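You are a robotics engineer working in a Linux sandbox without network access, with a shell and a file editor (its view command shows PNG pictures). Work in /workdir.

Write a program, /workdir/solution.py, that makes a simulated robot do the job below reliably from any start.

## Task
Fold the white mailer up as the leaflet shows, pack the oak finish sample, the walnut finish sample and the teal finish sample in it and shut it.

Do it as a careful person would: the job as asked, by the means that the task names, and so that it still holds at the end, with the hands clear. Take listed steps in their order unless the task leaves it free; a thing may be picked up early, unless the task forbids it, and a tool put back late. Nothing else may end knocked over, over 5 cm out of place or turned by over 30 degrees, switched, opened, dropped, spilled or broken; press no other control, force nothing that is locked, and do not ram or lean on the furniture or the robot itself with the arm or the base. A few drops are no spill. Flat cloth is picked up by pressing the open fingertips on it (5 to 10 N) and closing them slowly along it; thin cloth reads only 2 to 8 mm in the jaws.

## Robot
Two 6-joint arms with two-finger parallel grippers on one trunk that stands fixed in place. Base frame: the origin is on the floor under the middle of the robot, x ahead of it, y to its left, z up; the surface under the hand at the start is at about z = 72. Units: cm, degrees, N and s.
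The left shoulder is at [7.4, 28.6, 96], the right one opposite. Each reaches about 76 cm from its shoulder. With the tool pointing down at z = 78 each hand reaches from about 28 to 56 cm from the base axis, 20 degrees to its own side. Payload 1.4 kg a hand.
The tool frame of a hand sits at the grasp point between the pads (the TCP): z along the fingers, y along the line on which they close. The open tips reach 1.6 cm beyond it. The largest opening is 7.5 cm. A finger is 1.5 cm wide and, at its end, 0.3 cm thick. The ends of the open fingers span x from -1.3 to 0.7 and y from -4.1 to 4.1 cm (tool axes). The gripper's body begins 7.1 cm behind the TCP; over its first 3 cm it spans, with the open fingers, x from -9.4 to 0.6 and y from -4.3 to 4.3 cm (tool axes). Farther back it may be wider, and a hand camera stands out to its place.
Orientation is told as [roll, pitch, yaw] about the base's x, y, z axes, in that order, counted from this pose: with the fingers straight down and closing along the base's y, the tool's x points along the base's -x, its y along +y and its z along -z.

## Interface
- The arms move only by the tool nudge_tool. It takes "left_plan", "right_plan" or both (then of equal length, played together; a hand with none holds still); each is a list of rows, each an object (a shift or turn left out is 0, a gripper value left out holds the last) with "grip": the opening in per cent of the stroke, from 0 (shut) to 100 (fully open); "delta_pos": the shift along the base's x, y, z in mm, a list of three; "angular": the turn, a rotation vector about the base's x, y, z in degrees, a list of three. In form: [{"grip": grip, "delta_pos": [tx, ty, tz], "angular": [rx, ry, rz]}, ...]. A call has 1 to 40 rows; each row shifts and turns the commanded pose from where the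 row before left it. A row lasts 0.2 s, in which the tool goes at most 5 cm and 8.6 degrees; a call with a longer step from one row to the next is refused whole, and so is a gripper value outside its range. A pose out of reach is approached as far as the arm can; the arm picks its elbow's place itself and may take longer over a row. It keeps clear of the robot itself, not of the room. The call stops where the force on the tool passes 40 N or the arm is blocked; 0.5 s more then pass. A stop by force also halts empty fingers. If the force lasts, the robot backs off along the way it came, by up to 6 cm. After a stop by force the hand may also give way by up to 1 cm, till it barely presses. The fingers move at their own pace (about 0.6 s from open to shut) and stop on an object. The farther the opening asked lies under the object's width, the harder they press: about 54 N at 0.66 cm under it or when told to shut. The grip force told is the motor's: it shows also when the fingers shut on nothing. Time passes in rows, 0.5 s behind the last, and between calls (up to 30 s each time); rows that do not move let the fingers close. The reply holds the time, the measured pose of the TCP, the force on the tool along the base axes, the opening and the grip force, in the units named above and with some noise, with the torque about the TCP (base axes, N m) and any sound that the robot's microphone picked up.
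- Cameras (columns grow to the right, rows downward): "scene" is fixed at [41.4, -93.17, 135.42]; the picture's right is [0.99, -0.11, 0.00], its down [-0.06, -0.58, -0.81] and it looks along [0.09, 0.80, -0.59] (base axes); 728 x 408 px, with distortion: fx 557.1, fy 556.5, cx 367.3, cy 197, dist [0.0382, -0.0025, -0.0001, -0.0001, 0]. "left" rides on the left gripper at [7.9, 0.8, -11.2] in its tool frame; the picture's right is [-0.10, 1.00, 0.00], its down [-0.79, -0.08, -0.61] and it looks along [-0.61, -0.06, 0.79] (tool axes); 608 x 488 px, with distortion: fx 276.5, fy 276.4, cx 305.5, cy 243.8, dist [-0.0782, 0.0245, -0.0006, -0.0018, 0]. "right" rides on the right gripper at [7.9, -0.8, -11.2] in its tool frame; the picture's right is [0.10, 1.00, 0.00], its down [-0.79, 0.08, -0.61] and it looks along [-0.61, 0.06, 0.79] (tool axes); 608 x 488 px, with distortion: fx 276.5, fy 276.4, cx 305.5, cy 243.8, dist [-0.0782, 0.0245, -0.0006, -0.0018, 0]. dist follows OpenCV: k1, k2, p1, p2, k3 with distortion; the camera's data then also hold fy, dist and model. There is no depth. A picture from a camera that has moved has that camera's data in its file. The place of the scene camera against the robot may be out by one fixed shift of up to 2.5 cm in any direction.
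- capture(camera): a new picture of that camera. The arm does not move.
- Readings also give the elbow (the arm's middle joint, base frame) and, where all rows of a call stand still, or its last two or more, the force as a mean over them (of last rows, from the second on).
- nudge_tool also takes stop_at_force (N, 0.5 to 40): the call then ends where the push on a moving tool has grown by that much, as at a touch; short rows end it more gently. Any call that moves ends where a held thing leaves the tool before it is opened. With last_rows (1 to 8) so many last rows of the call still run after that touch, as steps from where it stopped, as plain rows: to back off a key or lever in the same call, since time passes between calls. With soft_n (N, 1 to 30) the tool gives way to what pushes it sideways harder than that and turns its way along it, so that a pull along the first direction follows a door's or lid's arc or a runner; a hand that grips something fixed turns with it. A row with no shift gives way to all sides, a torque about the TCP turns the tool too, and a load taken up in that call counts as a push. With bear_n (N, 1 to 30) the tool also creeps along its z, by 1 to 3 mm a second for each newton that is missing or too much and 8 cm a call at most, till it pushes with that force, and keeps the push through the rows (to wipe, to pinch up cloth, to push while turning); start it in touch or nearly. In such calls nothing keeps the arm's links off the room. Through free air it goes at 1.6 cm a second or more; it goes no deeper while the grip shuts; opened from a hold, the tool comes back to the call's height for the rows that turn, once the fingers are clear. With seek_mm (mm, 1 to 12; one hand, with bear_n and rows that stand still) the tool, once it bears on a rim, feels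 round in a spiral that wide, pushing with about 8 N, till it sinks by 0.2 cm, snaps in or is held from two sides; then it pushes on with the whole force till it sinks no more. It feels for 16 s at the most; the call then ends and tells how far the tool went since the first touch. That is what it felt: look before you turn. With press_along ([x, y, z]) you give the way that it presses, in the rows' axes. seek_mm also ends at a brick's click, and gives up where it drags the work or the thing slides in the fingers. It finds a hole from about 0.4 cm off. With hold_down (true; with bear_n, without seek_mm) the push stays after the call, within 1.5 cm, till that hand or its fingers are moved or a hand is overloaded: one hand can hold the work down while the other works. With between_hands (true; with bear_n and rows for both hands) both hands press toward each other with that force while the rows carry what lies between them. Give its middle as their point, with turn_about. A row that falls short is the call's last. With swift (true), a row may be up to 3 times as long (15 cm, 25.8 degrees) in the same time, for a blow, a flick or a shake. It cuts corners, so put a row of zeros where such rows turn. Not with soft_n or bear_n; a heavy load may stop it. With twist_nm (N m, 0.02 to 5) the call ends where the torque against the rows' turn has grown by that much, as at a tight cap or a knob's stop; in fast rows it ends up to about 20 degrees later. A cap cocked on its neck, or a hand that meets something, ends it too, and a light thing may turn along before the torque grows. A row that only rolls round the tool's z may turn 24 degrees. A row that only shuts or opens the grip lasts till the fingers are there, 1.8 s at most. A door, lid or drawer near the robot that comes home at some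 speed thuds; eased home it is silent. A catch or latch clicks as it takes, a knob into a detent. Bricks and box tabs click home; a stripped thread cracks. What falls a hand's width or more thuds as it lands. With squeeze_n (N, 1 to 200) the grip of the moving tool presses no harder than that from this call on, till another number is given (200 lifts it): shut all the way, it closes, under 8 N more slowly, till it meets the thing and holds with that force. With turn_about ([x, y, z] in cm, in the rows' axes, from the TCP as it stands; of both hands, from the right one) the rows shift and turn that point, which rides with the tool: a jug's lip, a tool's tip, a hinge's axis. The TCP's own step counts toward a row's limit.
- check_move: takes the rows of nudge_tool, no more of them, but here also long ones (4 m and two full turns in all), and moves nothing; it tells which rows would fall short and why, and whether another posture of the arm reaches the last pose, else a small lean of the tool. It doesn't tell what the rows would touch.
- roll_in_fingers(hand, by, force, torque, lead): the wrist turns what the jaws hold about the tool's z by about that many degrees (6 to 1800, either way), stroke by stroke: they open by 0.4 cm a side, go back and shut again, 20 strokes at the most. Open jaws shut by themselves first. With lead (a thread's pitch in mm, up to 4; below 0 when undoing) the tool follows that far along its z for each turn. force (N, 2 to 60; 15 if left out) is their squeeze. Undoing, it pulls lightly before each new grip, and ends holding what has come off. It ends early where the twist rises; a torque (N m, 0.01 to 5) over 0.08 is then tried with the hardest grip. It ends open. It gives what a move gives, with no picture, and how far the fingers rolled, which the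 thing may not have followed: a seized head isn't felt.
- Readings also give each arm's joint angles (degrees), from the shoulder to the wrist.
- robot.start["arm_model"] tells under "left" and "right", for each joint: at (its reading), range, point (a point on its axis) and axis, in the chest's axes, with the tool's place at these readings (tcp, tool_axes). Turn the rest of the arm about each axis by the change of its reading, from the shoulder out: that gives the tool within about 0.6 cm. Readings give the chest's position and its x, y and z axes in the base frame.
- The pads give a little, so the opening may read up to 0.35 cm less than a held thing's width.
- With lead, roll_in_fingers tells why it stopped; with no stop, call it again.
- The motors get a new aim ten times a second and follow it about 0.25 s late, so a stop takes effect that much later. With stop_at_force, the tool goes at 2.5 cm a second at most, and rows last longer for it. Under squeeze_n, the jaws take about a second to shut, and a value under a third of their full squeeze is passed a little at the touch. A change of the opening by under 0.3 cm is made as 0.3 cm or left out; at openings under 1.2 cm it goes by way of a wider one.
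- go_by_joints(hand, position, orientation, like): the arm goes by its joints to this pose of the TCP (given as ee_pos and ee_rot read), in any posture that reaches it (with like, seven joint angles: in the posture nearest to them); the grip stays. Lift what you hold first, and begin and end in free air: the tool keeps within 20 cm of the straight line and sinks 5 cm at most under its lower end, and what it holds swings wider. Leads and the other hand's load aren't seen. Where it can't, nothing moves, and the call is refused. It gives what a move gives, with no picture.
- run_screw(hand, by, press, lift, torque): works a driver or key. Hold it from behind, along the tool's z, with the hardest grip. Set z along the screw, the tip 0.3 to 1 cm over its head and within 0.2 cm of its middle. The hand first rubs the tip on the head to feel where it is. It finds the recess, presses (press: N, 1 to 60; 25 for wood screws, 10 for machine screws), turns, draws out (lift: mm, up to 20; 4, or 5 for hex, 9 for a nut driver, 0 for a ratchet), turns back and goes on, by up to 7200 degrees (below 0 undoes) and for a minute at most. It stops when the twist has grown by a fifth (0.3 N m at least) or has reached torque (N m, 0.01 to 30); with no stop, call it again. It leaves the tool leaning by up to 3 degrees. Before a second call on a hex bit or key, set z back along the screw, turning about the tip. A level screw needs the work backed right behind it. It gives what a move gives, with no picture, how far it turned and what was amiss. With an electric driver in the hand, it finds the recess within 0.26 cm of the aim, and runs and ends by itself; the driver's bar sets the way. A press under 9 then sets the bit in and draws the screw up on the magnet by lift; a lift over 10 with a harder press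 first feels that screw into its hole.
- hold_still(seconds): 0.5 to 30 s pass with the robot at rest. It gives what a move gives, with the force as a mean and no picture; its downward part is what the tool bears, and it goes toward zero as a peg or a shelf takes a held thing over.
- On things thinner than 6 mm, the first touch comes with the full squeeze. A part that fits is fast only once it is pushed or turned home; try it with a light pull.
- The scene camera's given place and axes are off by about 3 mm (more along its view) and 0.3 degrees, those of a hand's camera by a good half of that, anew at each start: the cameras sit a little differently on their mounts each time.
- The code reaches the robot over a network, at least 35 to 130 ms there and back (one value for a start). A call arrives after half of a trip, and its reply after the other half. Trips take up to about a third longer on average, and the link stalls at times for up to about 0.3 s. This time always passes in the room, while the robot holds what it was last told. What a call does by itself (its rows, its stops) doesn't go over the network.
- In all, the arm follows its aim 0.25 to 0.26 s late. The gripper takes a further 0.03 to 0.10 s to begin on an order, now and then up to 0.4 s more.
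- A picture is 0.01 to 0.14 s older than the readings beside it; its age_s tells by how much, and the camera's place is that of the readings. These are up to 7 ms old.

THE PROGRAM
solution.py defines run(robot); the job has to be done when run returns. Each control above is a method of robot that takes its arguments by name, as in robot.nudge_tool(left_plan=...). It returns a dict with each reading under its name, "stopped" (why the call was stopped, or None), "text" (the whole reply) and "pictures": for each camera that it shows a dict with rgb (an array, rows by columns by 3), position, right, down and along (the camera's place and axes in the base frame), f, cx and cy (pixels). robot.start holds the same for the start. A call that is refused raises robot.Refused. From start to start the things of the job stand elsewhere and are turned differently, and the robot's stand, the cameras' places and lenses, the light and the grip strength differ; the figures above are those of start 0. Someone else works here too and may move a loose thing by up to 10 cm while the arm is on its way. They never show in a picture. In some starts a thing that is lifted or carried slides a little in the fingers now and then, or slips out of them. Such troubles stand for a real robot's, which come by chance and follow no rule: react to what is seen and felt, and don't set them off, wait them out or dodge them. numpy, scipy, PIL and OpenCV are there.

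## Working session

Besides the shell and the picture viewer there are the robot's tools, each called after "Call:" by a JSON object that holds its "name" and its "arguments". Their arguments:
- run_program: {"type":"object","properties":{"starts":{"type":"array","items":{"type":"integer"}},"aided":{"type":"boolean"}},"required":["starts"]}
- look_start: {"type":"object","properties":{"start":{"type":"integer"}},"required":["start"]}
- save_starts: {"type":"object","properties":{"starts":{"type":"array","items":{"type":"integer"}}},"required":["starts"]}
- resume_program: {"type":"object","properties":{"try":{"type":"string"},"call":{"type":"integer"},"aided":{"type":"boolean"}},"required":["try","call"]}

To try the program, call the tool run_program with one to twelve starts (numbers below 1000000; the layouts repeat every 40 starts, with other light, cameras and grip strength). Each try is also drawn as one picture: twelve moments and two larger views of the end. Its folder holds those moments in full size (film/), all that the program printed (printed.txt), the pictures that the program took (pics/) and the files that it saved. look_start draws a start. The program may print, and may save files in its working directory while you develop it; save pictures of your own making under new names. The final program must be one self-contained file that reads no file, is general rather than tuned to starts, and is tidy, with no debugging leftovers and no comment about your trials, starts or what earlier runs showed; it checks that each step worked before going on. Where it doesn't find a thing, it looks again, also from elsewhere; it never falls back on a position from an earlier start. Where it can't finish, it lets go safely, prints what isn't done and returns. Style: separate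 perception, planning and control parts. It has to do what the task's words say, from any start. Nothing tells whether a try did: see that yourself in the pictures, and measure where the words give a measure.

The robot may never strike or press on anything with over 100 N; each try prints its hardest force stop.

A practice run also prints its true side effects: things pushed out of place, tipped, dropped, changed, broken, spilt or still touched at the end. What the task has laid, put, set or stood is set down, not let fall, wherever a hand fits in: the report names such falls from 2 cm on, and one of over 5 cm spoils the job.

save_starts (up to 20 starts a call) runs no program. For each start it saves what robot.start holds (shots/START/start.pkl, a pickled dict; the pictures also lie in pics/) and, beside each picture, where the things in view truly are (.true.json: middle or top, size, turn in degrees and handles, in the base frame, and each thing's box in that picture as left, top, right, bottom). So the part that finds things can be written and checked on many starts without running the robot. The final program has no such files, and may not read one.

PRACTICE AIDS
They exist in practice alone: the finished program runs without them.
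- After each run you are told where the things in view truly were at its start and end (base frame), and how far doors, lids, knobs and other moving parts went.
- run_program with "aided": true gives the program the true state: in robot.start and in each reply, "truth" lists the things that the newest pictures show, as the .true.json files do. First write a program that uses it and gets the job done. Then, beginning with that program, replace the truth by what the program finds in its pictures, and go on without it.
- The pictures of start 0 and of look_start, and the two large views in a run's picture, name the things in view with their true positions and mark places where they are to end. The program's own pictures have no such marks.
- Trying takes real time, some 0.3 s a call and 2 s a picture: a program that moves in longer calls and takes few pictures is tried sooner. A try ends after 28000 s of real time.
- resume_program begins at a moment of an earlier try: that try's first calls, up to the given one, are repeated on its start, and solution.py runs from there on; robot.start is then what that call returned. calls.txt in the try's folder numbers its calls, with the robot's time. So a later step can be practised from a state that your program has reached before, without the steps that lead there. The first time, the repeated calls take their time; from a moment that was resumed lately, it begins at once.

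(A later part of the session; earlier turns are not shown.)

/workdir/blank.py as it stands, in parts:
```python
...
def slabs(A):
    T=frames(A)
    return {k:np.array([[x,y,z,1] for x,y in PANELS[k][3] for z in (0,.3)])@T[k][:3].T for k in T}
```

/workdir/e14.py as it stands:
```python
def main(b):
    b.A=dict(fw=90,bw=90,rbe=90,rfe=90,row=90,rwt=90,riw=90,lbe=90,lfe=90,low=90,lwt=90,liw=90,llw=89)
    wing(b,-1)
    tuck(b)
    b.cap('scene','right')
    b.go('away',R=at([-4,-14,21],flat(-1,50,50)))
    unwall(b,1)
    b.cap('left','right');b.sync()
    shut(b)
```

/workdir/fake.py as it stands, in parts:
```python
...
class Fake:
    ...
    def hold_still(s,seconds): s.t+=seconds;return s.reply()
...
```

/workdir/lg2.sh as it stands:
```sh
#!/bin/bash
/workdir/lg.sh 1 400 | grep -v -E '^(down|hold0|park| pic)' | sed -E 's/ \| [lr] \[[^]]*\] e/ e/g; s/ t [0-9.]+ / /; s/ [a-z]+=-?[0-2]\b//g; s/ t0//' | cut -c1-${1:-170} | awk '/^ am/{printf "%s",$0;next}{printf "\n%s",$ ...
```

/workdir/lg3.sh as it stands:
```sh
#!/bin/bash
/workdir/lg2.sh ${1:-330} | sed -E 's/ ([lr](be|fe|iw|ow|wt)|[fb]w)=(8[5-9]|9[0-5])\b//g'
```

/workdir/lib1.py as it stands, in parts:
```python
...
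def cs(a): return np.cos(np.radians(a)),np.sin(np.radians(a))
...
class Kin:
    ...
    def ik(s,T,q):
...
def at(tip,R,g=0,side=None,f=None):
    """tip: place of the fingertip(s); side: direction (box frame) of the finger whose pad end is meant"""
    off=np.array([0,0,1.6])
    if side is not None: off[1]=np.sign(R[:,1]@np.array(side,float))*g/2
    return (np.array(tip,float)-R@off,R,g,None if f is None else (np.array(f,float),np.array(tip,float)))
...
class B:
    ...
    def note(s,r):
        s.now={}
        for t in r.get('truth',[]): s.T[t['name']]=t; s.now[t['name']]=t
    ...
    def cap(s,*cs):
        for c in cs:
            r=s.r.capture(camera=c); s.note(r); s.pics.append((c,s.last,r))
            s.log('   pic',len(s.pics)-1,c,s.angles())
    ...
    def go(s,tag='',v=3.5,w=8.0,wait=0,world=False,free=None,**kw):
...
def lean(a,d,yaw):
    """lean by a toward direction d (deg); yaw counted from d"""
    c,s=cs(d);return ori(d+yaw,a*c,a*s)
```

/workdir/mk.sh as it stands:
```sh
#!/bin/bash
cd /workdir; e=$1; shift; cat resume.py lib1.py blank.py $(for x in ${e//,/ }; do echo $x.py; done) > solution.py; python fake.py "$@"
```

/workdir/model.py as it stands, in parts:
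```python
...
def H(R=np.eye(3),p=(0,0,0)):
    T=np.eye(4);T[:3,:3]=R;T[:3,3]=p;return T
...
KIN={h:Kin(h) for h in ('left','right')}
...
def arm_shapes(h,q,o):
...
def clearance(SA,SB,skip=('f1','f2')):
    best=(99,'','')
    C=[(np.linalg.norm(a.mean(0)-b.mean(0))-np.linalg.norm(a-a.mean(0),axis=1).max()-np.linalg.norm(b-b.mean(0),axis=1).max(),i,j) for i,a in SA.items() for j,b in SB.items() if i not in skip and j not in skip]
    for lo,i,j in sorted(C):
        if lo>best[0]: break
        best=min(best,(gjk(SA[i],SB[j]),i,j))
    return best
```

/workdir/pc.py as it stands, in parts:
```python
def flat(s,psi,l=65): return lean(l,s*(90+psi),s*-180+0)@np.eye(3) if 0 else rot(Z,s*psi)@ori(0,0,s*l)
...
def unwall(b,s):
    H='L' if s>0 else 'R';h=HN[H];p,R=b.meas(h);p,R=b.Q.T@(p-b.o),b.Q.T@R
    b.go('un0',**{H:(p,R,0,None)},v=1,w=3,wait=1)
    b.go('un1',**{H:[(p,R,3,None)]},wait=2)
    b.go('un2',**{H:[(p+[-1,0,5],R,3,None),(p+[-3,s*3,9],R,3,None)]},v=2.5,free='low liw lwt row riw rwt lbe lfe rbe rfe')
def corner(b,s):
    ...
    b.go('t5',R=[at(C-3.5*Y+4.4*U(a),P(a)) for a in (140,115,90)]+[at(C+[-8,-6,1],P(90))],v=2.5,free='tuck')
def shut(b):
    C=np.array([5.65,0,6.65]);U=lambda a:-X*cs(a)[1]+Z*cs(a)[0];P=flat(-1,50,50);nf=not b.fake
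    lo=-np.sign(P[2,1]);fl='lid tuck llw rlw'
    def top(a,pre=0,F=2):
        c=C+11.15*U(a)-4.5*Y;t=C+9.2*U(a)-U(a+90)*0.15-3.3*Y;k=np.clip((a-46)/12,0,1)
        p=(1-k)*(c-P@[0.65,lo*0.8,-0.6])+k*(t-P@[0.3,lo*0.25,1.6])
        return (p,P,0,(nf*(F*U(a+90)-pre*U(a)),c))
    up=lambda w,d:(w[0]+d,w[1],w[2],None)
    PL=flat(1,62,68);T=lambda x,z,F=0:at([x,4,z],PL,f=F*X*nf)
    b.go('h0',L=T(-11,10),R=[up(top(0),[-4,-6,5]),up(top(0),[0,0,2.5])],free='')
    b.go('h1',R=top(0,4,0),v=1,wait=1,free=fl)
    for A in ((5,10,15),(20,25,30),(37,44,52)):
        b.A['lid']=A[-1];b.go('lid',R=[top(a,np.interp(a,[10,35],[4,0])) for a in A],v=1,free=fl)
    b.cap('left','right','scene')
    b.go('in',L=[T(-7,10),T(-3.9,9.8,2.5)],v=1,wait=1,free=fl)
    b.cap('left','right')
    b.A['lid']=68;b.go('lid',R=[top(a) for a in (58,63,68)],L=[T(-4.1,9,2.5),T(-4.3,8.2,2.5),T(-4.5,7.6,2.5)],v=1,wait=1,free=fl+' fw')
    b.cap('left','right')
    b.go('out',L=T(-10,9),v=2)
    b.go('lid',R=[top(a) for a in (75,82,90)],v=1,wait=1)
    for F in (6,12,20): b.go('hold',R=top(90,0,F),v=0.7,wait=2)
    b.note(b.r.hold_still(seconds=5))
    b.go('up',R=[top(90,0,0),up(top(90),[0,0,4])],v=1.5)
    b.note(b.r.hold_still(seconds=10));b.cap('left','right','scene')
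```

```bash
cd /workdir; cat > tmp/srch.py <<'EOF'
import sys;sys.path.insert(0,'/workdir');sys.path.insert(0,'/workdir/tmp')
RESUME=None
exec(open('/workdir/lib1.py').read());exec(open('/workdir/blank.py').read());exec(open('/workdir/pb.py').read());exec(open('/workdir/pc.py').read())
import model as M
A=dict(fw=90,bw=90,rbe=90,rfe=90,row=90,rwt=90,riw=90,lbe=90,lfe=90,low=90,lwt=90,liw=90,llw=89,rlw=89)
C=np.array([5.65,0,6.65]);U=lambda a:-X*cs(a)[1]+Z*cs(a)[0];P=flat(-1,50,50);lo=-np.sign(P[2,1])
def top(a):
    c=C+11.15*U(a)-4.5*Y;t=C+9.2*U(a)-U(a+90)*0.15-3.3*Y;k=np.clip((a-46)/12,0,1)
    return (1-k)*(c-P@[0.65,lo*0.8,-0.6])+k*(t-P@[0.3,lo*0.25,1.6]),P
for l,d,yw in [(50,120,-180),(50,130,-160),(45,135,-180),(55,115,-170),(40,140,-150),(45,125,-200),(50,110,-180),(45,150,-180),(35,150,-180),(35,180,-180)]:
  for o in ([42,12,72],[44,20,72]):
    o=np.array(o,float);out=[]
    for lid,tk,x,z in ((52,89,-9,10.5),(52,112,-4.3,9.6),(68,100,-5,7.6)):
        R=lean(l,d,yw);p=at([x,5,z],R)[0]
        q,e=M.KIN['left'].ik(M.H(R,p+o));S=M.arm_shapes('left',q,0)
        pr,Rr=top(lid);qr,er=M.KIN['right'].ik(M.H(Rr,pr+o));Sr=M.arm_shapes('right',qr,0)
        ob={k:v+o for k,v in slabs(dict(A,lid=lid,tuck=tk)).items()}
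        c=M.clearance({k:v for k,v in S.items()},{k:v for k,v in ob.items() if k!='tuck'},skip=())
        c2=M.clearance({k:v for k,v in S.items()},{'t':ob['tuck']},skip=())
        out.append('e%.0f lim%.0f x%.0f arm%.1f c%.1f %s t%.1f'%(e,np.abs(q[:,None]-M.KIN['left'].lim).min(),min(v[:,0].min() for k,v in S.items() if k in('cam','rod','motor','m5','rail')),M.clearance(S,Sr,skip=())[0],c[0],c[2],c2[0]))
    print(l,d,yw,o[:2],' | '.join(out))
EOF
python tmp/srch.py
```

```text
50 120 -180 [42. 12.] e0 lim20 x22 arm4.0 c4.7 fw t2.5 | e0 lim29 x26 arm7.0 c0.6 lid t0.1 | e0 lim26 x26 arm7.5 c0.1 lid t0.0
50 120 -180 [44. 20.] e0 lim29 x24 arm4.0 c4.7 fw t2.5 | e0 lim39 x28 arm7.0 c0.6 lid t0.1 | e0 lim36 x28 arm7.5 c0.1 lid t0.0
50 130 -160 [42. 12.] e0 lim17 x17 arm6.1 c4.8 fw t2.5 | e0 lim26 x21 arm8.3 c0.2 lid t0.0 | e0 lim24 x21 arm8.0 c0.0 lid t0.0
50 130 -160 [44. 20.] e0 lim25 x19 arm6.1 c4.8 fw t2.5 | e0 lim34 x23 arm8.3 c0.2 lid t0.0 | e0 lim32 x23 arm8.0 c0.0 lid t0.0
45 135 -180 [42. 12.] e0 lim18 x18 arm3.2 c4.8 fw t2.6 | e0 lim27 x23 arm6.5 c0.6 lid t0.0 | e0 lim24 x22 arm7.0 c0.1 lid t0.0
45 135 -180 [44. 20.] e0 lim23 x20 arm3.2 c4.8 fw t2.6 | e0 lim32 x25 arm6.5 c0.6 lid t0.0 | e0 lim29 x24 arm7.0 c0.1 lid t0.0
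55 115 -170 [42. 12.] e0 lim21 x21 arm6.1 c4.7 fw t2.5 | e0 lim31 x26 arm8.4 c0.4 lid t0.1 | e0 lim28 x25 arm8.1 c0.0 lid t0.0
55 115 -170 [44. 20.] e0 lim34 x23 arm6.1 c4.7 fw t2.5 | e0 lim35 x28 arm8.4 c0.4 lid t0.1 | e0 lim35 x27 arm8.1 c0.0 lid t0.0
40 140 -150 [42. 12.] e0 lim22 x15 arm5.5 c4.5 lid t2.4 | e0 lim32 x20 arm7.1 c0.1 lid t0.0 | e0 lim29 x19 arm7.3 c0.0 lid t0.0
40 140 -150 [44. 20.] e0 lim27 x17 arm5.5 c4.5 lid t2.4 | e0 lim37 x22 arm7.1 c0.1 lid t0.0 | e0 lim34 x21 arm7.3 c0.0 lid t0.0
45 125 -200 [42. 12.] e0 lim18 x22 arm2.0 c4.7 fw t2.4 | e0 lim28 x27 arm4.0 c1.2 lid t0.0 | e0 lim24 x26 arm4.5 c0.5 lid t0.0
45 125 -200 [44. 20.] e0 lim25 x24 arm2.0 c4.7 fw t2.4 | e0 lim34 x29 arm4.0 c1.2 lid t0.0 | e0 lim31 x28 arm4.5 c0.5 lid t0.0
50 110 -180 [42. 12.] e0 lim26 x24 arm4.6 c4.6 fw t2.4 | e0 lim36 x29 arm7.3 c0.6 lid t0.1 | e0 lim33 x28 arm7.8 c0.1 lid t0.0
50 110 -180 [44. 20.] e0 lim37 x26 arm4.6 c4.6 fw t2.4 | e0 lim39 x31 arm7.3 c0.6 lid t0.1 | e0 lim39 x30 arm7.8 c0.1 lid t0.0
45 150 -180 [42. 12.] e0 lim15 x15 arm2.9 c4.9 fw t2.6 | e0 lim24 x20 arm5.4 c0.7 lid t0.0 | e0 lim21 x19 arm5.8 c0.1 lid t0.0
45 150 -180 [44. 20.] e0 lim17 x17 arm2.9 c4.9 fw t2.6 | e0 lim26 x22 arm5.5 c0.7 lid t0.0 | e0 lim23 x21 arm5.8 c0.1 lid t0.0
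35 150 -180 [42. 12.] e0 lim26 x16 arm2.9 c4.8 lid t2.5 | e0 lim34 x21 arm5.5 c0.2 lid t0.0 | e0 lim31 x20 arm5.6 c0.0 lid t0.0
35 150 -180 [44. 20.] e0 lim27 x18 arm2.9 c4.8 lid t2.5 | e0 lim36 x23 arm5.5 c0.2 lid t0.0 | e0 lim33 x22 arm5.6 c0.0 lid t0.0
35 180 -180 [42. 12.] e0 lim29 x15 arm1.2 c5.0 fw t2.5 | e0 lim37 x19 arm4.2 c0.5 lid t0.0 | e0 lim33 x19 arm4.4 c0.0 lid t0.0
35 180 -180 [44. 20.] e0 lim25 x17 arm1.2 c5.0 fw t2.5 | e0 lim34 x21 arm4.2 c0.5 lid t0.0 | e0 lim31 x21 arm4.4 c0.0 lid t0.0
```

```bash
cd /workdir; cat > tmp/srch.py <<'EOF'
import sys;sys.path.insert(0,'/workdir');sys.path.insert(0,'/workdir/tmp')
RESUME=None
exec(open('/workdir/lib1.py').read());exec(open('/workdir/blank.py').read());exec(open('/workdir/pb.py').read());exec(open('/workdir/pc.py').read())
import model as M
A=dict(fw=90,bw=90,rbe=90,rfe=90,row=90,rwt=90,riw=90,lbe=90,lfe=90,low=90,lwt=90,liw=90,llw=89,rlw=89)
C=np.array([5.65,0,6.65]);U=lambda a:-X*cs(a)[1]+Z*cs(a)[0]
def top(a,s,P):
    lo=-np.sign(P[2,1])
    c=C+11.15*U(a)+s*4.5*Y;t=C+9.2*U(a)-U(a+90)*0.15+s*3.3*Y;k=np.clip((a-46)/12,0,1)
    return (1-k)*(c-P@[0.65,lo*0.8,-0.6])+k*(t-P@[0.3,lo*0.25,1.6]),P
HH={1:'left',-1:'right'}
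for s,hp,(l,d,yw) in [(-1,(50,50),(55,135,-130)),(-1,(50,50),(60,140,-90)),(-1,(50,50),(65,140,-90)),(-1,(30,50),(65,140,-90)),(-1,(30,50),(65,130,-180)),(-1,(30,50),(65,140,-180)),(-1,(30,50),(60,150,-180)),(1,(30,50),(65,140,-180)),(1,(30,50),(65,130,-200))]:
  for o in ([42,12,72],[45,17,72]):
    o=np.array(o,float);out=[]
    for lid,tk,x,z in ((52,89,-9,10.5),(52,112,-4.3,9.6),(64,102,-4.9,7.8)):
        R=lean(l,s*d,s*yw);p=at([x,s*4,z],R)[0];h=HH[s];g=HH[-s]
        q,e=M.KIN[h].ik(M.H(R,p+o));S=M.arm_shapes(h,q,0)
        pr,Rr=top(lid,-s,flat(-s,*hp));qr,er=M.KIN[g].ik(M.H(Rr,pr+o));Sr=M.arm_shapes(g,qr,0)
        ob={k:v+o for k,v in slabs(dict(A,lid=lid,tuck=tk)).items()}
        c=M.clearance({k:v for k,v in S.items()},{k:v for k,v in ob.items() if k!='tuck'},skip=())
        xm=lambda S:min(v[:,0].min() for k,v in S.items() if k in('cam','rod','motor','m5','rail'))
        out.append('e%.0f,%.0f lim%.0f,%.0f x%.0f,%.0f arm%.1f c%.1f %s lo%.1f'%(e,er,np.abs(q[:,None]-M.KIN[h].lim).min(),np.abs(qr[:,None]-M.KIN[g].lim).min(),xm(S),xm(Sr),M.clearance(S,Sr,skip=())[0],c[0],c[2],min(v[:,2].min() for v in S.values())-72))
    print(s,hp,l,d,yw,o[:2],' | '.join(out))
EOF
python tmp/srch.py
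```

```text
-1 (50, 50) 55 135 -130 [42. 12.] e0,0 lim39,29 x15,23 arm7.0 c4.8 lid lo10.0 | e0,0 lim47,29 x19,23 arm7.8 c0.1 lid lo9.1 | e0,0 lim46,25 x19,22 arm7.6 c0.0 lid lo7.3
-1 (50, 50) 55 135 -130 [45. 17.] e0,0 lim55,37 x18,26 arm7.0 c4.8 lid lo10.0 | e0,0 lim63,37 x22,26 arm7.8 c0.1 lid lo9.1 | e0,0 lim59,33 x22,25 arm7.6 c0.0 lid lo7.3
-1 (50, 50) 60 140 -90 [42. 12.] e0,0 lim21,29 x14,23 arm7.5 c4.7 fw lo10.3 | e0,0 lim24,29 x19,23 arm4.4 c1.0 rlw lo9.4 | e0,0 lim24,25 x19,22 arm4.1 c0.6 lid lo7.6
-1 (50, 50) 60 140 -90 [45. 17.] e0,0 lim20,37 x17,26 arm7.5 c4.7 fw lo10.3 | e0,0 lim23,37 x22,26 arm4.4 c1.0 rlw lo9.4 | e0,0 lim23,33 x22,25 arm4.1 c0.6 lid lo7.6
-1 (50, 50) 65 140 -90 [42. 12.] e0,0 lim22,29 x14,23 arm8.3 c4.7 fw lo10.3 | e0,0 lim25,29 x19,23 arm5.3 c1.0 rlw lo9.4 | e0,0 lim22,25 x18,22 arm5.0 c0.8 rlw lo7.6
-1 (50, 50) 65 140 -90 [45. 17.] e0,0 lim21,37 x17,26 arm8.3 c4.7 fw lo10.3 | e0,0 lim24,37 x22,26 arm5.3 c1.0 rlw lo9.4 | e0,0 lim24,33 x21,25 arm5.0 c0.8 rlw lo7.6
-1 (30, 50) 65 140 -90 [42. 12.] e0,0 lim22,43 x14,24 arm9.9 c4.7 fw lo10.3 | e0,0 lim25,43 x19,24 arm7.4 c1.0 rlw lo9.4 | e0,0 lim22,40 x18,23 arm7.5 c0.8 rlw lo7.6
-1 (30, 50) 65 140 -90 [45. 17.] e0,0 lim21,43 x17,27 arm9.9 c4.7 fw lo10.3 | e0,0 lim24,43 x22,27 arm7.4 c1.0 rlw lo9.4 | e0,0 lim24,43 x21,26 arm7.5 c0.8 rlw lo7.6
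-1 (30, 50) 65 130 -180 [42. 12.] e0,0 lim35,43 x19,24 arm8.8 c4.6 fw lo5.5 | e0,0 lim38,43 x24,24 arm7.3 c1.3 lid lo4.6 | e0,0 lim34,40 x23,23 arm7.4 c0.7 lid lo2.8
-1 (30, 50) 65 130 -180 [45. 17.] e0,0 lim45,43 x22,27 arm8.8 c4.6 fw lo5.5 | e0,0 lim46,43 x27,27 arm7.3 c1.3 lid lo4.6 | e0,0 lim43,43 x26,26 arm7.4 c0.7 lid lo2.8
-1 (30, 50) 65 140 -180 [42. 12.] e0,0 lim37,43 x17,24 arm7.7 c4.6 fw lo5.5 | e0,0 lim40,43 x22,24 arm7.2 c1.5 lid lo4.6 | e0,0 lim35,40 x21,23 arm7.4 c0.8 fw lo2.8
-1 (30, 50) 65 140 -180 [45. 17.] e0,0 lim47,43 x20,27 arm7.8 c4.6 fw lo5.5 | e0,0 lim48,43 x25,27 arm7.3 c1.5 lid lo4.6 | e0,0 lim44,43 x24,26 arm7.4 c0.8 fw lo2.8
-1 (30, 50) 60 150 -180 [42. 12.] e0,0 lim44,43 x15,24 arm6.4 c4.7 fw lo6.9 | e0,0 lim49,43 x20,24 arm7.1 c1.5 lid lo6.0 | e0,0 lim48,40 x19,23 arm7.1 c0.8 fw lo4.2
-1 (30, 50) 60 150 -180 [45. 17.] e0,0 lim60,43 x18,27 arm6.4 c4.7 fw lo6.9 | e0,0 lim62,43 x23,27 arm7.1 c1.5 lid lo6.0 | e0,0 lim59,43 x22,26 arm7.1 c0.8 fw lo4.2
1 (30, 50) 65 140 -180 [42. 12.] e1,0 lim0,43 x18,24 arm7.7 c4.6 fw lo5.7 | e0,0 lim9,43 x22,24 arm7.3 c1.5 lid lo4.6 | e0,0 lim8,42 x21,23 arm7.4 c0.8 fw lo2.8
1 (30, 50) 65 140 -180 [45. 17.] e0,0 lim5,41 x20,27 arm7.8 c4.6 fw lo5.5 | e0,0 lim15,41 x25,27 arm7.3 c1.5 lid lo4.6 | e0,0 lim14,40 x24,26 arm7.4 c0.8 fw lo2.8
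1 (30, 50) 65 130 -200 [42. 12.] e0,0 lim0,43 x18,24 arm7.9 c4.6 fw lo5.5 | e0,0 lim10,43 x23,24 arm7.3 c1.9 lid lo4.6 | e0,0 lim9,42 x22,23 arm7.4 c0.8 fw lo2.8
1 (30, 50) 65 130 -200 [45. 17.] e0,0 lim8,41 x21,27 arm7.9 c4.6 fw lo5.5 | e0,0 lim18,41 x26,27 arm7.3 c1.9 lid lo4.6 | e0,0 lim16,40 x25,26 arm7.4 c0.8 fw lo2.8
```

```bash
cd /workdir; python - <<'EOF'
s=open('pc.py').read()
i=s.index('def shut(b):')
s=s[:i]+'''def shut(b):
    C=np.array([5.65,0,6.65]);U=lambda a:-X*cs(a)[1]+Z*cs(a)[0];P=flat(1,45,50);nf=not b.fake
    lo=-np.sign(P[2,1]);fl='lid tuck llw rlw'
    def top(a,pre=0,F=2):
        c=C+11.15*U(a)+4.5*Y;t=C+9.2*U(a)-U(a+90)*0.15+3.3*Y;k=np.clip((a-46)/12,0,1)
        p=(1-k)*(c-P@[0.65,lo*0.8,-0.6])+k*(t-P@[0.3,lo*0.25,1.6])
        return (p,P,0,(nf*(F*U(a+90)-pre*U(a)),c))
    up=lambda w,d:(w[0]+d,w[1],w[2],None)
    PL=lean(60,-148,180);T=lambda x,z,F=0:at([x,-4,z],PL,f=F*X*nf)
    b.go('h0',R=T(-10,10.5),L=[up(top(0),[-4,6,5]),up(top(0),[0,0,2.5])],free='',squeeze_n=200)
    b.cap('left','right')
    b.go('h1',L=top(0,4,0),v=1,wait=1,free=fl)
    for A in ((5,10,15),(20,25,30),(37,44,52)):
        b.A['lid']=A[-1];b.go('lid',L=[top(a,np.interp(a,[10,35],[4,0])) for a in A],v=1,free=fl)
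    b.cap('left','right','scene')
    b.go('in',R=[T(-7,10),T(-3.9,9.8,2.5)],v=1,wait=1,free=fl)
    b.cap('left','right')
    b.A['lid']=68;b.go('lid',L=[top(a) for a in (58,63,68)],R=[T(-4.1,9,2.5),T(-4.3,8.2,2.5),T(-4.5,7.6,2.5)],v=1,wait=1,free=fl+' fw')
    b.cap('left','right')
    b.go('out',R=T(-10,9),v=2)
    b.go('lid',L=[top(a) for a in (75,82,90)],v=1,wait=1)
    for F in (6,12,20): b.go('hold',L=top(90,0,F),v=0.7,wait=2)
    b.note(b.r.hold_still(seconds=5))
    b.go('up',L=[top(90,0,0),up(top(90),[0,0,4])],v=1.5)
    b.note(b.r.hold_still(seconds=10));b.cap('left','right','scene')
'''
s=s.replace("b.go('un2',**{H:[(p+[-1,0,5],R,3,None),(p+[-3,s*3,9],R,3,None)]}","b.go('un2',**{H:[(p+[0,0,5],R,3,None),(p+[-1,s*5,10],flat(s,45,50),3,None)]}")
open('pc.py','w').write(s)
s=open('e14.py').read()
s=s.replace("b.go('away',R=at([-4,-14,21],flat(-1,50,50)))","b.go('away',R=at([-8,-12,14],lean(60,-140,150)),free='')")
open('e14.py','w').write(s)
EOF
./mk.sh pb,pc,e14 21
```

```text
!! un2 ik0.0 arms 18.0 rail f1 plat 1.5 cam low 4.7 cam card 0.0 l.f2 fw l[-24   4 155  -6  46  37] lim16
!! h0 ik0.0 arms 8.6 cam root plat 2.0 cam low 6.9 cam card 2.1 l.f1 tuck l[  3  15 119   2  63  64] lim25 r[ 61  23 137 -37 111  13] lim28
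!! out ik0.0 arms 3.5 cam rail plat 2.0 cam low 4.5 cam  r[ 61  26 137 -41 111  13] lim38
time 97
```

Call:
{"name": "run_program", "arguments": {"starts": [21], "aided": true}}

```text
start 21: the program ran to its end; ended at 2 s after 4 calls; force stops 0; side effects: none; picture: runs/059_start21/film.png
truly, at the start (base frame, cm): white mailer middle [40.7, 5.3, 72.1], turned -67.0 degrees; oak finish sample middle [36.9, -24.5, 74.2], turned -94.0 degrees; white mailer inside top [41.0, 5.5, 72.3], turned -67.0 degrees; walnut finish sample middle [45.8, -25.0, 74.2], turned -94.0 degrees; teal finish sample middle [54.8, -25.6, 74.2], turned -94.0 degrees; white mailer front wall middle [32.5, 1.8, 72.1], turned to 0.0 degrees (shut 90.0, open 0.0); white mailer left front ear middle [27.9, 12.9, 72.1], turned to -0.0 degrees (shut 90.0, open 0.0); sample board middle [45.8, -25.0, 72.7], turned -94.0 degrees; white mailer right front ear middle [37.3, -9.2, 72.1], turned to -0.0 degrees (shut 90.0, open 0.0); white mailer left outer wall middle [35.5, 17.3, 72.1], turned to -0.0 degrees (shut 90.0, open 0.0); white mailer right inner wall middle [48.6, -13.3, 72.1], turned to 0.0 degrees (shut 90.0, open 0.0); white mailer left wall top middle [34.1, 20.6, 72.1], turned to 0.0 degrees (shut 90.0, open 0.0); white mailer right wall top middle [47.2, -10.0, 72.1], turned to 0.0 degrees (shut 90.0, open 0.0); white mailer right outer wall middle [45.8, -6.7, 72.1], turned to -0.0 degrees (shut 90.0, open 0.0); white mailer left inner wall middle [32.7, 23.9, 72.1], turned to 0.0 degrees (shut 90.0, open 0.0); white mailer back wall middle [48.9, 8.8, 72.1], turned to -0.0 degrees (shut 90.0, open 0.0)
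truly, at the end (base frame, cm): white mailer middle [40.7, 5.3, 72.1], turned -67.0 degrees; oak finish sample middle [36.9, -24.5, 74.2], turned -94.0 degrees; white mailer inside top [41.0, 5.5, 72.3], turned -67.0 degrees; walnut finish sample middle [45.8, -25.0, 74.2], turned -94.0 degrees; teal finish sample middle [54.8, -25.6, 74.2], turned -94.0 degrees; white mailer front wall middle [32.5, 1.8, 72.1], turned to 0.0 degrees (shut 90.0, open 0.0); white mailer left front ear middle [27.9, 12.9, 72.1], turned to -0.0 degrees (shut 90.0, open 0.0); sample board middle [45.8, -25.0, 72.7], turned -94.0 degrees; white mailer right front ear middle [37.3, -9.2, 72.1], turned to -0.0 degrees (shut 90.0, open 0.0); white mailer left outer wall middle [35.5, 17.3, 72.1], turned to -0.0 degrees (shut 90.0, open 0.0); white mailer right inner wall middle [48.6, -13.3, 72.1], turned to 0.0 degrees (shut 90.0, open 0.0); white mailer left wall top middle [34.1, 20.6, 72.1], turned to 0.0 degrees (shut 90.0, open 0.0); white mailer right wall top middle [47.2, -10.0, 72.1], turned to 0.0 degrees (shut 90.0, open 0.0); white mailer right outer wall middle [45.8, -6.7, 72.1], turned to -0.0 degrees (shut 90.0, open 0.0); white mailer left inner wall middle [32.7, 23.9, 72.1], turned to 0.0 degrees (shut 90.0, open 0.0); white mailer back wall middle [48.9, 8.8, 72.1], turned to -0.0 degrees (shut 90.0, open 0.0)
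truly, parts that move: white mailer front wall turns from 90 (shut) to 0 (open) degrees: 0 at the start, 0 to 0 on the way, 0 at the end; white mailer left front ear turns from 90 (shut) to 0 (open) degrees: -0 at the start, -0 to -0 on the way, -0 at the end; white mailer right front ear turns from 90 (shut) to 0 (open) degrees: -0 at the start, -0 to -0 on the way, -0 at the end; white mailer left outer wall turns from 90 (shut) to 0 (open) degrees: -0 at the start, -0 to -0 on the way, -0 at the end; white mailer right inner wall turns from 90 (shut) to 0 (open) degrees: 0 at the start, 0 to 0 on the way, 0 at the end; white mailer left wall top turns from 90 (shut) to 0 (open) degrees: 0 at the start, 0 to 0 on the way, 0 at the end; white mailer right wall top turns from 90 (shut) to 0 (open) degrees: 0 at the start, 0 to 0 on the way, 0 at the end; white mailer right outer wall turns from 90 (shut) to 0 (open) degrees: -0 at the start, -0 to -0 on the way, -0 at the end
```

Call:
{"name": "resume_program", "arguments": {"try": "058_start21", "call": 258, "aided": true}}

```text
start 21: the program ran to its end; ended at 580 s after 63 calls; force stops 0; side effects: sample mailer lid is still touched; picture: runs/060_start21/film.png
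truly, at the start (base frame, cm): white mailer middle [40.7, 5.3, 72.1], turned -67.0 degrees; oak finish sample middle [36.9, -24.5, 74.2], turned -94.0 degrees; white mailer inside top [41.0, 5.5, 72.3], turned -67.0 degrees; walnut finish sample middle [45.8, -25.0, 74.2], turned -94.0 degrees; teal finish sample middle [54.8, -25.6, 74.2], turned -94.0 degrees; white mailer front wall middle [32.5, 1.8, 72.1], turned to 0.0 degrees (shut 90.0, open 0.0); white mailer left front ear middle [27.9, 12.9, 72.1], turned to -0.0 degrees (shut 90.0, open 0.0); sample board middle [45.8, -25.0, 72.7], turned -94.0 degrees; white mailer right front ear middle [37.3, -9.2, 72.1], turned to -0.0 degrees (shut 90.0, open 0.0); white mailer left outer wall middle [35.5, 17.3, 72.1], turned to -0.0 degrees (shut 90.0, open 0.0); white mailer right inner wall middle [48.6, -13.3, 72.1], turned to 0.0 degrees (shut 90.0, open 0.0); white mailer left wall top middle [34.1, 20.6, 72.1], turned to 0.0 degrees (shut 90.0, open 0.0); white mailer right wall top middle [47.2, -10.0, 72.1], turned to 0.0 degrees (shut 90.0, open 0.0); white mailer right outer wall middle [45.8, -6.7, 72.1], turned to -0.0 degrees (shut 90.0, open 0.0); white mailer left inner wall middle [32.7, 23.9, 72.1], turned to 0.0 degrees (shut 90.0, open 0.0); white mailer back wall middle [48.9, 8.8, 72.1], turned to -0.0 degrees (shut 90.0, open 0.0)
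truly, at the end (base frame, cm): white mailer middle [42.1, 9.9, 72.2], turned -72.0 degrees; oak finish sample middle [43.7, 8.4, 73.1], turned -162.0 degrees; walnut finish sample middle [43.6, 8.4, 74.7], turned -162.0 degrees; white mailer left lid wing middle [39.1, 18.1, 80.2], turned to 88.4 degrees (shut 90.0, open 0.0); white mailer tuck flap middle [36.9, 8.1, 83.9], turned to 71.2 degrees (shut 90.0, open 0.0); white mailer front wall middle [36.7, 8.1, 75.4], turned to 89.4 degrees (shut 90.0, open 0.0); white mailer lid middle [43.3, 10.2, 82.1], turned to 50.6 degrees (shut 90.0, open 0.0); white mailer left wall top middle [39.1, 18.9, 78.7], turned to 82.4 degrees (shut 90.0, open 0.0); white mailer left inner wall middle [39.3, 18.5, 75.5], turned to 96.9 degrees (shut 90.0, open 0.0); white mailer left outer wall middle [39.0, 19.2, 75.4], turned to 89.6 degrees (shut 90.0, open 0.0); white mailer left front ear middle [36.1, 17.9, 75.3], turned to 89.5 degrees (shut 90.0, open 0.0); white mailer right front ear middle [42.1, -0.2, 75.3], turned to 89.5 degrees (shut 90.0, open 0.0); white mailer right wall top middle [45.1, 0.8, 78.6], turned to 94.9 degrees (shut 90.0, open 0.0); white mailer back wall middle [47.4, 11.6, 75.4], turned to 91.2 degrees (shut 90.0, open 0.0); white mailer right inner wall middle [45.0, 1.1, 75.4], turned to 85.3 degrees (shut 90.0, open 0.0); white mailer right outer wall middle [45.2, 0.5, 75.4], turned to 89.6 degrees (shut 90.0, open 0.0)
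truly, parts that move: white mailer front wall turns from 90 (shut) to 0 (open) degrees: 0 at the start, 0 to 89.5 on the way, 89.4 at the end; white mailer left front ear turns from 90 (shut) to 0 (open) degrees: -0 at the start, -0 to 90 on the way, 89.5 at the end; white mailer right front ear turns from 90 (shut) to 0 (open) degrees: -0 at the start, -0 to 89.6 on the way, 89.5 at the end; white mailer left outer wall turns from 90 (shut) to 0 (open) degrees: -0 at the start, -0 to 90.4 on the way, 89.6 at the end; white mailer right inner wall turns from 90 (shut) to 0 (open) degrees: 0 at the start, 0 to 92.2 on the way, 85.3 at the end; white mailer left wall top turns from 90 (shut) to 0 (open) degrees: 0 at the start, 0 to 82.8 on the way, 82.4 at the end; white mailer right wall top turns from 90 (shut) to 0 (open) degrees: 0 at the start, 0 to 95 on the way, 94.9 at the end; white mailer right outer wall turns from 90 (shut) to 0 (open) degrees: -0 at the start, -0 to 90 on the way, 89.6 at the end
```

```bash
cd /workdir; ./lg3.sh 250
```

```text
w0 M[0.1 -0.3 0.1] -85 liw=98 llw=88 lwt=82 e [0. -0.1 0.4] F [2.7 0.2 0.7]
rlw M[0.1 -0.3 0.2] -85 liw=98 llw=88 lwt=82 l=4 rlw=40 e [-0.1 0. 0.1] F [2.2 -0.8 1.0]
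rlw M[0.1 -0.3 0.2] -85 liw=98 llw=88 lwt=82 l=3 rlw=74 e [0.2 -0.4 0.1] F [1.1 -3.6 1.3]
rlw M[0.3 -0. 0.4] -83 t1 liw=98 llw=88 lwt=83 rlw=93 e [1.1 -1.8 0.1] F [0.1 -4.5 0.8]
rlw M[0.6 0.3 0.4] -81 t2 liw=98 llw=88 lwt=83 rlw=83 e [1.3 -2.6 -0.1] F [-0.6 -4.0 -0.1]
dwell M[0.6 0.4 0.4] -81 t2 liw=98 llw=88 lwt=83 rlw=83
w1 M[0.3 0.4 0.1] -83 liw=98 llw=88 lwt=82 rlw=62 e [0.1 -0.1 0. ] F [0.3 0.8 -0.2]
w2 M[0.3 0.4 0.2] -83 liw=98 llw=88 lwt=82 rlw=47 e [-0.1 0.2 0.1] F [-0.4 0.3 -1.9]
t0 M[0.3 0.4 0.1] -83 liw=98 llw=88 lwt=82 rlw=47 e [0. -0.1 0.6] F [1.8 0.7 -0.4] o 4.01 0.1
t1 M[0.2 0.3 0.2] -84 liw=98 llw=88 lwt=82 rlw=47 tf=-4 e [0.2 -0.1 0. ] F [-1.3 -1.5 0.3] o 0.27 13.8
t2 M[0.2 0.3 0.1] -84 liw=98 llw=88 lwt=82 l=5 rlw=47 tf=18 e [-0.2 -0.3 0.6] F [-0.7 -1.8 2.5] o 0.31 12.9
t2 M[0.3 0.3 0.1] -83 liw=98 llw=88 lwt=82 rlw=47 tf=54 e [0.6 -0.4 1.3] F [-0.9 -0.1 1.9] o 0.29 12.4
t2 M[0.3 0.3 0.1] -83 liw=98 llw=88 lwt=82 rlw=47 tf=85 e [0.5 -0.7 1.6] F [-1.7 -2.3 2.5] o 0.27 11.7
t3 M[0.3 0.3 0.1] -83 liw=98 llw=88 lwt=82 rlw=47 tf=46 e [0.3 0.1 0.3] F [0.8 0.3 0.7] o 2.97 0.1
t4 M[0.3 0.3 0.1] -83 liw=98 llw=88 lwt=82 rlw=47 tf=46 e [0.2 0.1 0. ] F [0.2 0.2 -0.4]
t4 M[0.3 0.3 0.1] -83 liw=98 llw=88 lwt=82 rlw=47 tf=46 e [0. -0. 0.3] F [-1.3 -0.3 -0.2]
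tuck M[0.3 0.3 0.1] -83 liw=98 llw=88 lwt=82 rlw=47 tf=75 e [0.1 0.1 0.8] F [-1.3 -0.4 3.6] am 57 rm 4.6 F 2.5
tuck M[0.3 0.3 0.1] -83 liw=98 llw=88 lwt=82 rlw=47 tf=80 e [0.1 0.2 1. ] F [-0.5 -0.6 5.0] am 65 rm 4.3 F 3.8
tuck M[0.3 0.3 0.1] -83 liw=98 llw=88 lwt=82 rlw=47 tf=83 e [0.2 0.3 1.3] F [-0.1 -0.9 5.3] am 67 rm 4.2 F 5.0
tuck M[0.3 0.3 0.1] -83 liw=98 llw=88 lwt=82 rlw=47 tf=93 e [-0. 0.4 0.9] F [-0.8 -0.6 5.7] am 76 rm 4.2 F 5.0
tuck M[0.3 0.3 0.1] -83 liw=98 llw=88 lwt=82 l=3 rlw=47 tf=105 e [0.3 0.1 0.9] F [-1.4 -0.7 5.5] am 84 rm 3.8 F 5.0
tuck M[0.3 0.3 0.1] -83 liw=98 llw=88 lwt=82 l=3 rlw=47 tf=111 e [0.3 0.1 1.2] F [-1.2 -0.2 5.8] am 89 rm 3.9 F 5.0
tuck M[0.3 0.3 0.1] -83 liw=98 llw=88 lwt=82 l=4 rlw=47 tf=116 e [0.4 0.2 1.4] F [-1.3 -0.6 6.5] am 93 rm 3.9 F 5.0
tuck M[0.3 0.3 0.1] -83 liw=98 llw=88 lwt=82 rlw=47 tf=127 e [0.2 -0.1 0.5] F [-1.4 0.0 3.7] am 110 rm 4.3 F 5.0
tuck M[0.3 0.3 0.1] -83 liw=98 llw=88 lwt=82 rlw=47 tf=81 e [-0.3 -1. -2.5] F [0.1 -0.1 0.1] am 146 rm 6.5 F 3.1
tuck M[0.3 0.3 0.1] -83 liw=98 llw=88 lwt=82 rlw=47 tf=71 e [0.3 -0.7 -0.5] F [-0.4 -0.3 2.0] am 174 rm 3.5 F 2.6
dwell M[0.3 0.3 0.1] -83 liw=98 llw=88 lwt=82 rlw=47 tf=71
t5 M[0.3 0.3 0.2] -83 liw=98 llw=88 lwt=82 rlw=47 tf=71 e [-0. 0.2 -0.1] F [1.4 1.0 -1.5]
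away M[0.3 0.3 0.1] -83 liw=98 llw=88 lwt=82 rlw=47 e [0.1 0. 0.2] F [0.0 0.2 0.5]
un0 M[0.2 0.3 0.2] -83 liw=98 llw=88 lwt=82 rlw=47 e [0.1 0. 0.2] F [0.3 -0.5 0.0] o 0.86 40.9
un1 M[0.2 0.3 0.1] -83 liw=97 llw=88 lwt=82 rlw=47 e [0. 0. 0.1] F [-0.6 0.1 -0.5] o 2.97 0.0
un2 M[0.2 0.3 0.1] -83 liw=97 llw=88 lwt=82 rlw=47 e [-0. -0.2 0.1] F [0.3 -0.7 -0.5] o 2.97 0.0
h0 M[0. 0. 0.1] -83 llw=88 lwt=82 rlw=47 tf=71 e [-0.1 -0.1 0. ] F [-0.3 1.1 0.2] e [0.1 -0.2 0.3] F [0.4 0.4 -0.3]
h1 M[0. 0. 0.1] -83 llw=88 lwt=82 rlw=47 tf=71 e [-0.1 0.3 -0.6] F [-0.3 0.4 3.1]
lid M[0. 0. 0.1] -83 llw=88 lwt=82 l=10 rlw=47 tf=71 e [0.1 0.2 -0.4] F [2.0 1.7 2.6]
lid M[-1.4 -0.2 0.1] -81 liw=97 llw=88 lwt=82 l=13 rlw=47 tf=71 e [0.6 0. 0.6] F [2.2 0.7 3.6]
lid M[-1.5 -0.3 0.1] -81 liw=97 llw=88 lwt=82 l=17 rlw=46 tf=71 e [2.9 -0.1 3.1] F [-0.2 3.5 6.7]
in M[-1. -0.5 0.1] -75 llw=88 lwt=82 l=17 rlw=44 tf=76 e [0.4 -0.7 0.4] F [-3.2 -2.4 -0.2]
lid M[-0.8 -0.7 0.1] -74 llw=88 lwt=82 l=18 rlw=44 tf=86 e [4.4 -0.3 5.1] F [-1.3 4.3 9.9] e [1.2 -0.5 1.2] F [0.1 -1.4 0.0]
out M[-0.8 -0.8 0.1] -74 liw=97 llw=88 lwt=82 l=18 rlw=42 tf=71 e [0.3 -0.1 -0.1] F [-0.1 0.2 -1.8]
lid M[0.1 -2. 0.1] -75 liw=97 llw=88 lwt=82 l=25 tf=71 e [5.1 -1.7 7.9] F [-5.9 4.3 17.0]
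hold M[0.1 -2. 0.2] -75 liw=97 llw=88 lwt=82 l=26 tf=71 e [5. -1.7 7.8] F [-6.8 4.6 18.7]
hold M[0.2 -2. 0.2] -75 liw=97 llw=88 lwt=82 l=27 tf=71 e [4.7 -1.6 7.2] F [-8.5 3.4 22.7]
hold M[-0.5 -2.3 0.1] -72 liw=97 llw=88 lwt=82 l=17 tf=78 stopped in row 8 (left hand): the arm was blocked (hand on something outside); the commanded pose is now the measured one e [4.7 -2.4 8.8] F [-1.4 0.0 
up M[-0.4 -2.3 0.2] -72 liw=97 llw=88 lwt=82 l=28 tf=82 e [3.1 -2.4 4. ] F [-0.2 -3.5 9.9]
```

View /workdir/runs/060_start21/film.png

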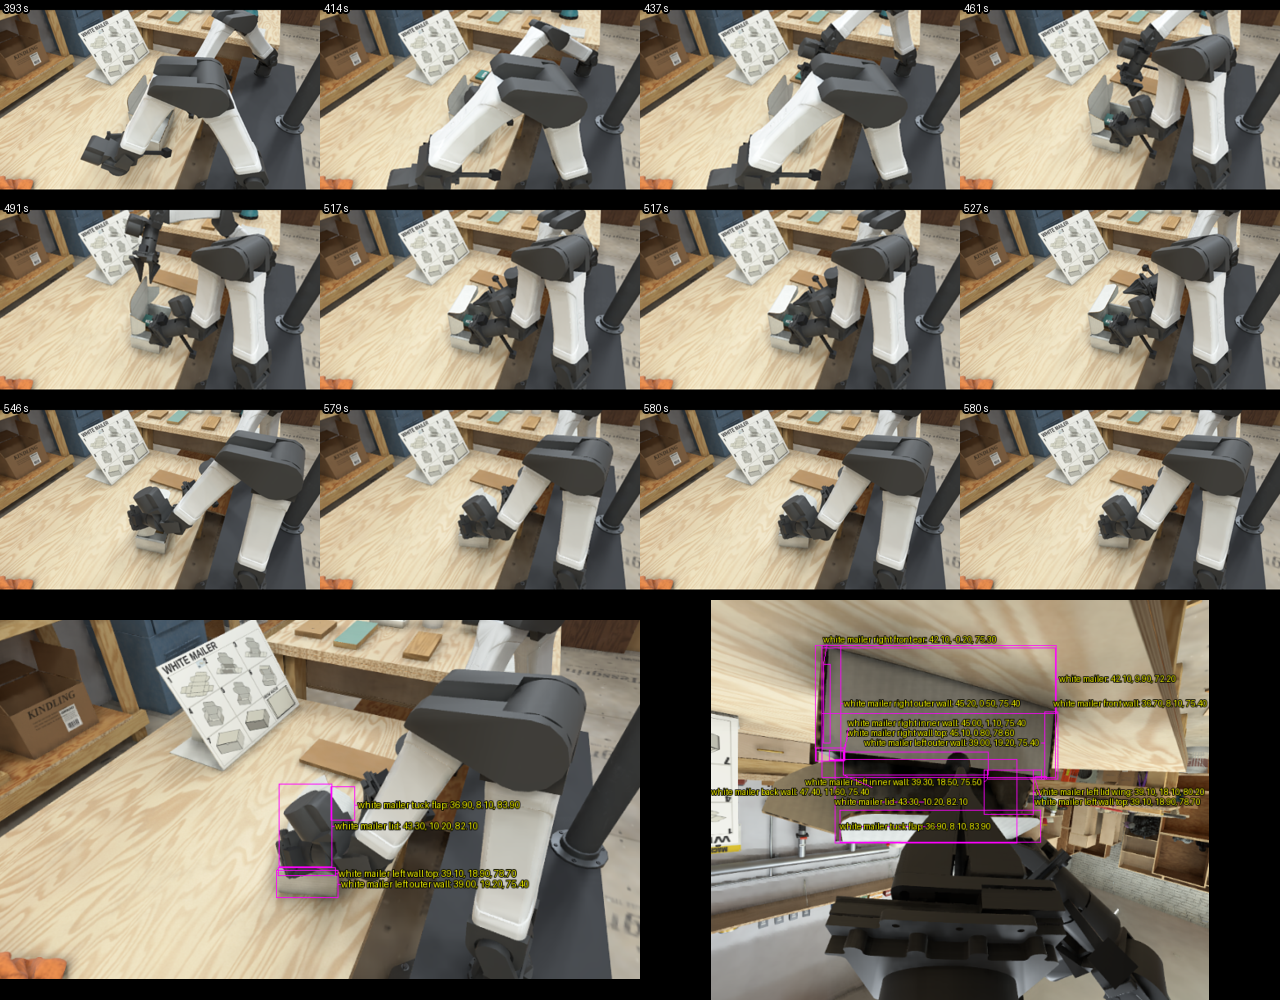

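```bash
cd /workdir; cat e12.py e13.py; grep -E "^(w0|llw|dwell|w1)" -A1 runs/056*/log.txt | cut -c1-200 | sed -E 's/ ([lr](be|fe|iw|ow|wt)|[fb]w)=[0-9]+//g' | grep -v '^--' | head -50;  grep -E "^(w0|rlw|dwell|w1)" -A1 runs/058*/log.txt | cut -c1-200 | sed -E 's/ ([lr](be|fe|iw|ow|wt)|[fb]w)=[0-9]+//g' | grep -v '^--' | head -50
```

```text
def main(b):
    b.A=dict(fw=90,bw=90,rbe=90,rfe=90,row=90,rwt=90,riw=90,lbe=90,lfe=90,low=90,lwt=90,liw=90)
    b.cap('scene');b.sync()
    b.go('hold',L=palm(1,18*(not b.fake),0,y=9.3),v=0.7,w=3,wait=2)
    b.go('hold',L=palm(1,2,0,y=9.3),v=1,w=3,wait=2)
    unwall(b,1)
    wing(b,1)
    b.cap('scene','left');b.sync()
    hd=corner(b,1)
    b.go('hold',L=hd(10),v=1,w=3,wait=2)
    b.cap('scene','left')
def main(b):
    b.A=dict(fw=90,bw=90,rbe=90,rfe=90,row=90,rwt=90,riw=90,lbe=90,lfe=90,low=90,lwt=90,liw=90,llw=89)
    b.go('look',L=at([-3,21,14],flat(1,25,50)))
    unwall(b,-1)
    b.go('away',R=at([-2,-18,12],ori(30,-25,-10),7))
    b.cap('left');b.sync()
    for i,n in enumerate(('oak','walnut','teal')): sample(b,n,i)
    b.cap('left');b.sync()
    hd=corner(b,1)
    b.go('hold',L=hd(10),v=1,w=3,wait=2)
    b.go('w',R=at([0,-22,13],flat(-1,12)))
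    wing(b,-1)
    tuck(b)
    b.cap('scene','right')
w0 t 373.2 M[ 0.1 -0.   0.2] -86 t0 llw=3 l=-1 rlw=1 
      l [ 8.  12.5 11.9] e [-0.5 -0.  -0.3] F [0.7, 1.5, 0.1] o 0.0 13.9
llw t 374.7 M[0.  0.1 0.1] -85 t0 llw=19 l=6 rlw=1 
      l [ 4.6 12.7 12.1] e [-0.  -0.  -0.1] F [4.0, 0.9, -1.2] o 0.0 14.6
llw t 375.8 M[-0.1  0.1  0.1] -85 t0 llw=33 l=8 rlw=1 
      l [ 3.4 12.1 12.2] e [0.4 0.2 0. ] F [1.9, 3.1, -0.2] o 0.0 13.8
llw t 376.8 M[-0.1  0.1  0.2] -85 t0 llw=60 l=6 rlw=1 
      l [ 2.1 11.  12.2] e [-0.1  0.1  0. ] F [1.1, 2.7, -0.7] o 0.0 14.1
llw t 377.8 M[-0.1  0.1  0.2] -85 t0 llw=87 l=2 rlw=1 
      l [ 1.4  9.2 12.2] e [-0.3 -0.1 -0. ] F [1.4, 1.6, -1.1] o 0.0 14.1
llw t 378.9 M[0.  0.1 0.2] -85 t0 llw=109 rlw=1 
      l [ 1.7  7.6 12.1] e [-0.3 -0.  -0.1] F [-0.2, 2.0, -0.6] o 0.0 13.4
llw t 380.0 M[0.  0.1 0.2] -85 t0 llw=127 l=-2 rlw=1 
      l [ 2.6  6.3 12.4] e [-0.2 -0.   0.2] F [-0.6, 2.3, 0.8] o 0.0 14.1
llw t 381.2 M[0.  0.1 0.2] -85 t0 llw=145 l=-4 rlw=1 
      l [ 4.2  5.5 12.8] e [0.2 0.1 0.6] F [-1.3, -0.2, -1.5] o 0.0 14.2
llw t 382.0 M[0.  0.1 0.2] -85 t0 llw=150 l=-4 rlw=1 
      l [ 4.5  5.2 12.7] e [0.2 0.2 0.5] F [-0.5, 0.9, 1.2] o 0.0 14.2
dwell M[0.  0.1 0.2] -85 t0 llw=149 l=-4 rlw=1
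w1 t 392.9 M[0.  0.1 0.1] -85 t0 llw=89 l=-2 rlw=1 
      l [ 2.3 11.5 12.2] e [-0.4 -0.  -0. ] F [-1.0, 0.0, 0.6] o 0.0 13.6
w0 t 469.6 M[ 0.1 -0.2  0.1] -85 t0 llw=88 rlw=1 
      r [  8.4 -12.4  12.4] e [-0.   0.2  0.2] F [1.4, 0.1, -0.1] o 0.07 0.2
rlw t 471.1 M[-0.  -0.3  0.1] -85 t0 llw=88 rlw=12 
      r [  4.6 -12.6  11.7] e [ 0.   0.1 -0.5] F [3.0, 1.3, -1.1] o 0.07 0.1
rlw t 472.1 M[-0.1 -0.3  0.2] -85 t0 llw=88 rlw=21 
      r [  3.8 -12.3  11.8] e [ 0.8 -0.5 -0.4] F [3.3, -1.6, 0.4] o 0.07 0.3
rlw t 472.9 M[-0.1 -0.3  0.2] -86 t0 llw=88 l=7 rlw=34 
      r [  3.  -11.3  12.4] e [ 0.6 -0.   0.2] F [2.6, -1.4, -0.5] o 0.07 0.0
rlw t 474.0 M[-0.1 -0.3  0.2] -86 t0 llw=88 l=10 rlw=41 
      r [  2.8 -10.3  12.8] e [ 1.3 -0.3  0.6] F [3.5, -2.3, 1.2] o 0.07 0.1
rlw t 475.0 M[-0.1 -0.3  0.2] -86 t0 llw=88 l=13 rlw=37 
      r [ 3.2 -9.4 13.4] e [ 2.2 -0.7  1.2] F [3.8, -2.8, 1.6] o 0.07 0.1
rlw t 476.1 M[0.1 0.2 0.4] -84 t2 llw=88 l=12 rlw=42 
      r [ 3.7 -8.4 14. ] e [ 3.3 -1.4  1.8] F [3.4, -5.6, 1.5] o 0.07 0.2
rlw t 477.1 M[0.7 1.1 0.5] -80 t2 llw=88 l=4 rlw=62 
      r [ 5.2 -6.9 14.4] e [ 3.4 -2.1  2.2] F [2.5, -7.1, 2.8] o 0.07 0.0
dwell M[0.7 1.2 0.5] -81 t2 llw=88 l=4 rlw=62
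w1 t 487.8 M[0.3 1.  0.1] -83 t0 llw=88 l=2 rlw=43 
      r [  2.7 -11.5  12.3] e [0.  0.1 0.1] F [-0.1, -0.2, -0.1] o 0.07 0.1
dwell M[0.5 0.8 0.1] -82 t0 llw=88 l=-5 rlw=34 tf=76
t5 t 522.6 M[0.3 0.2 0.1] -83 t0 llw=88 l=14 rlw=34 tf=55 
```

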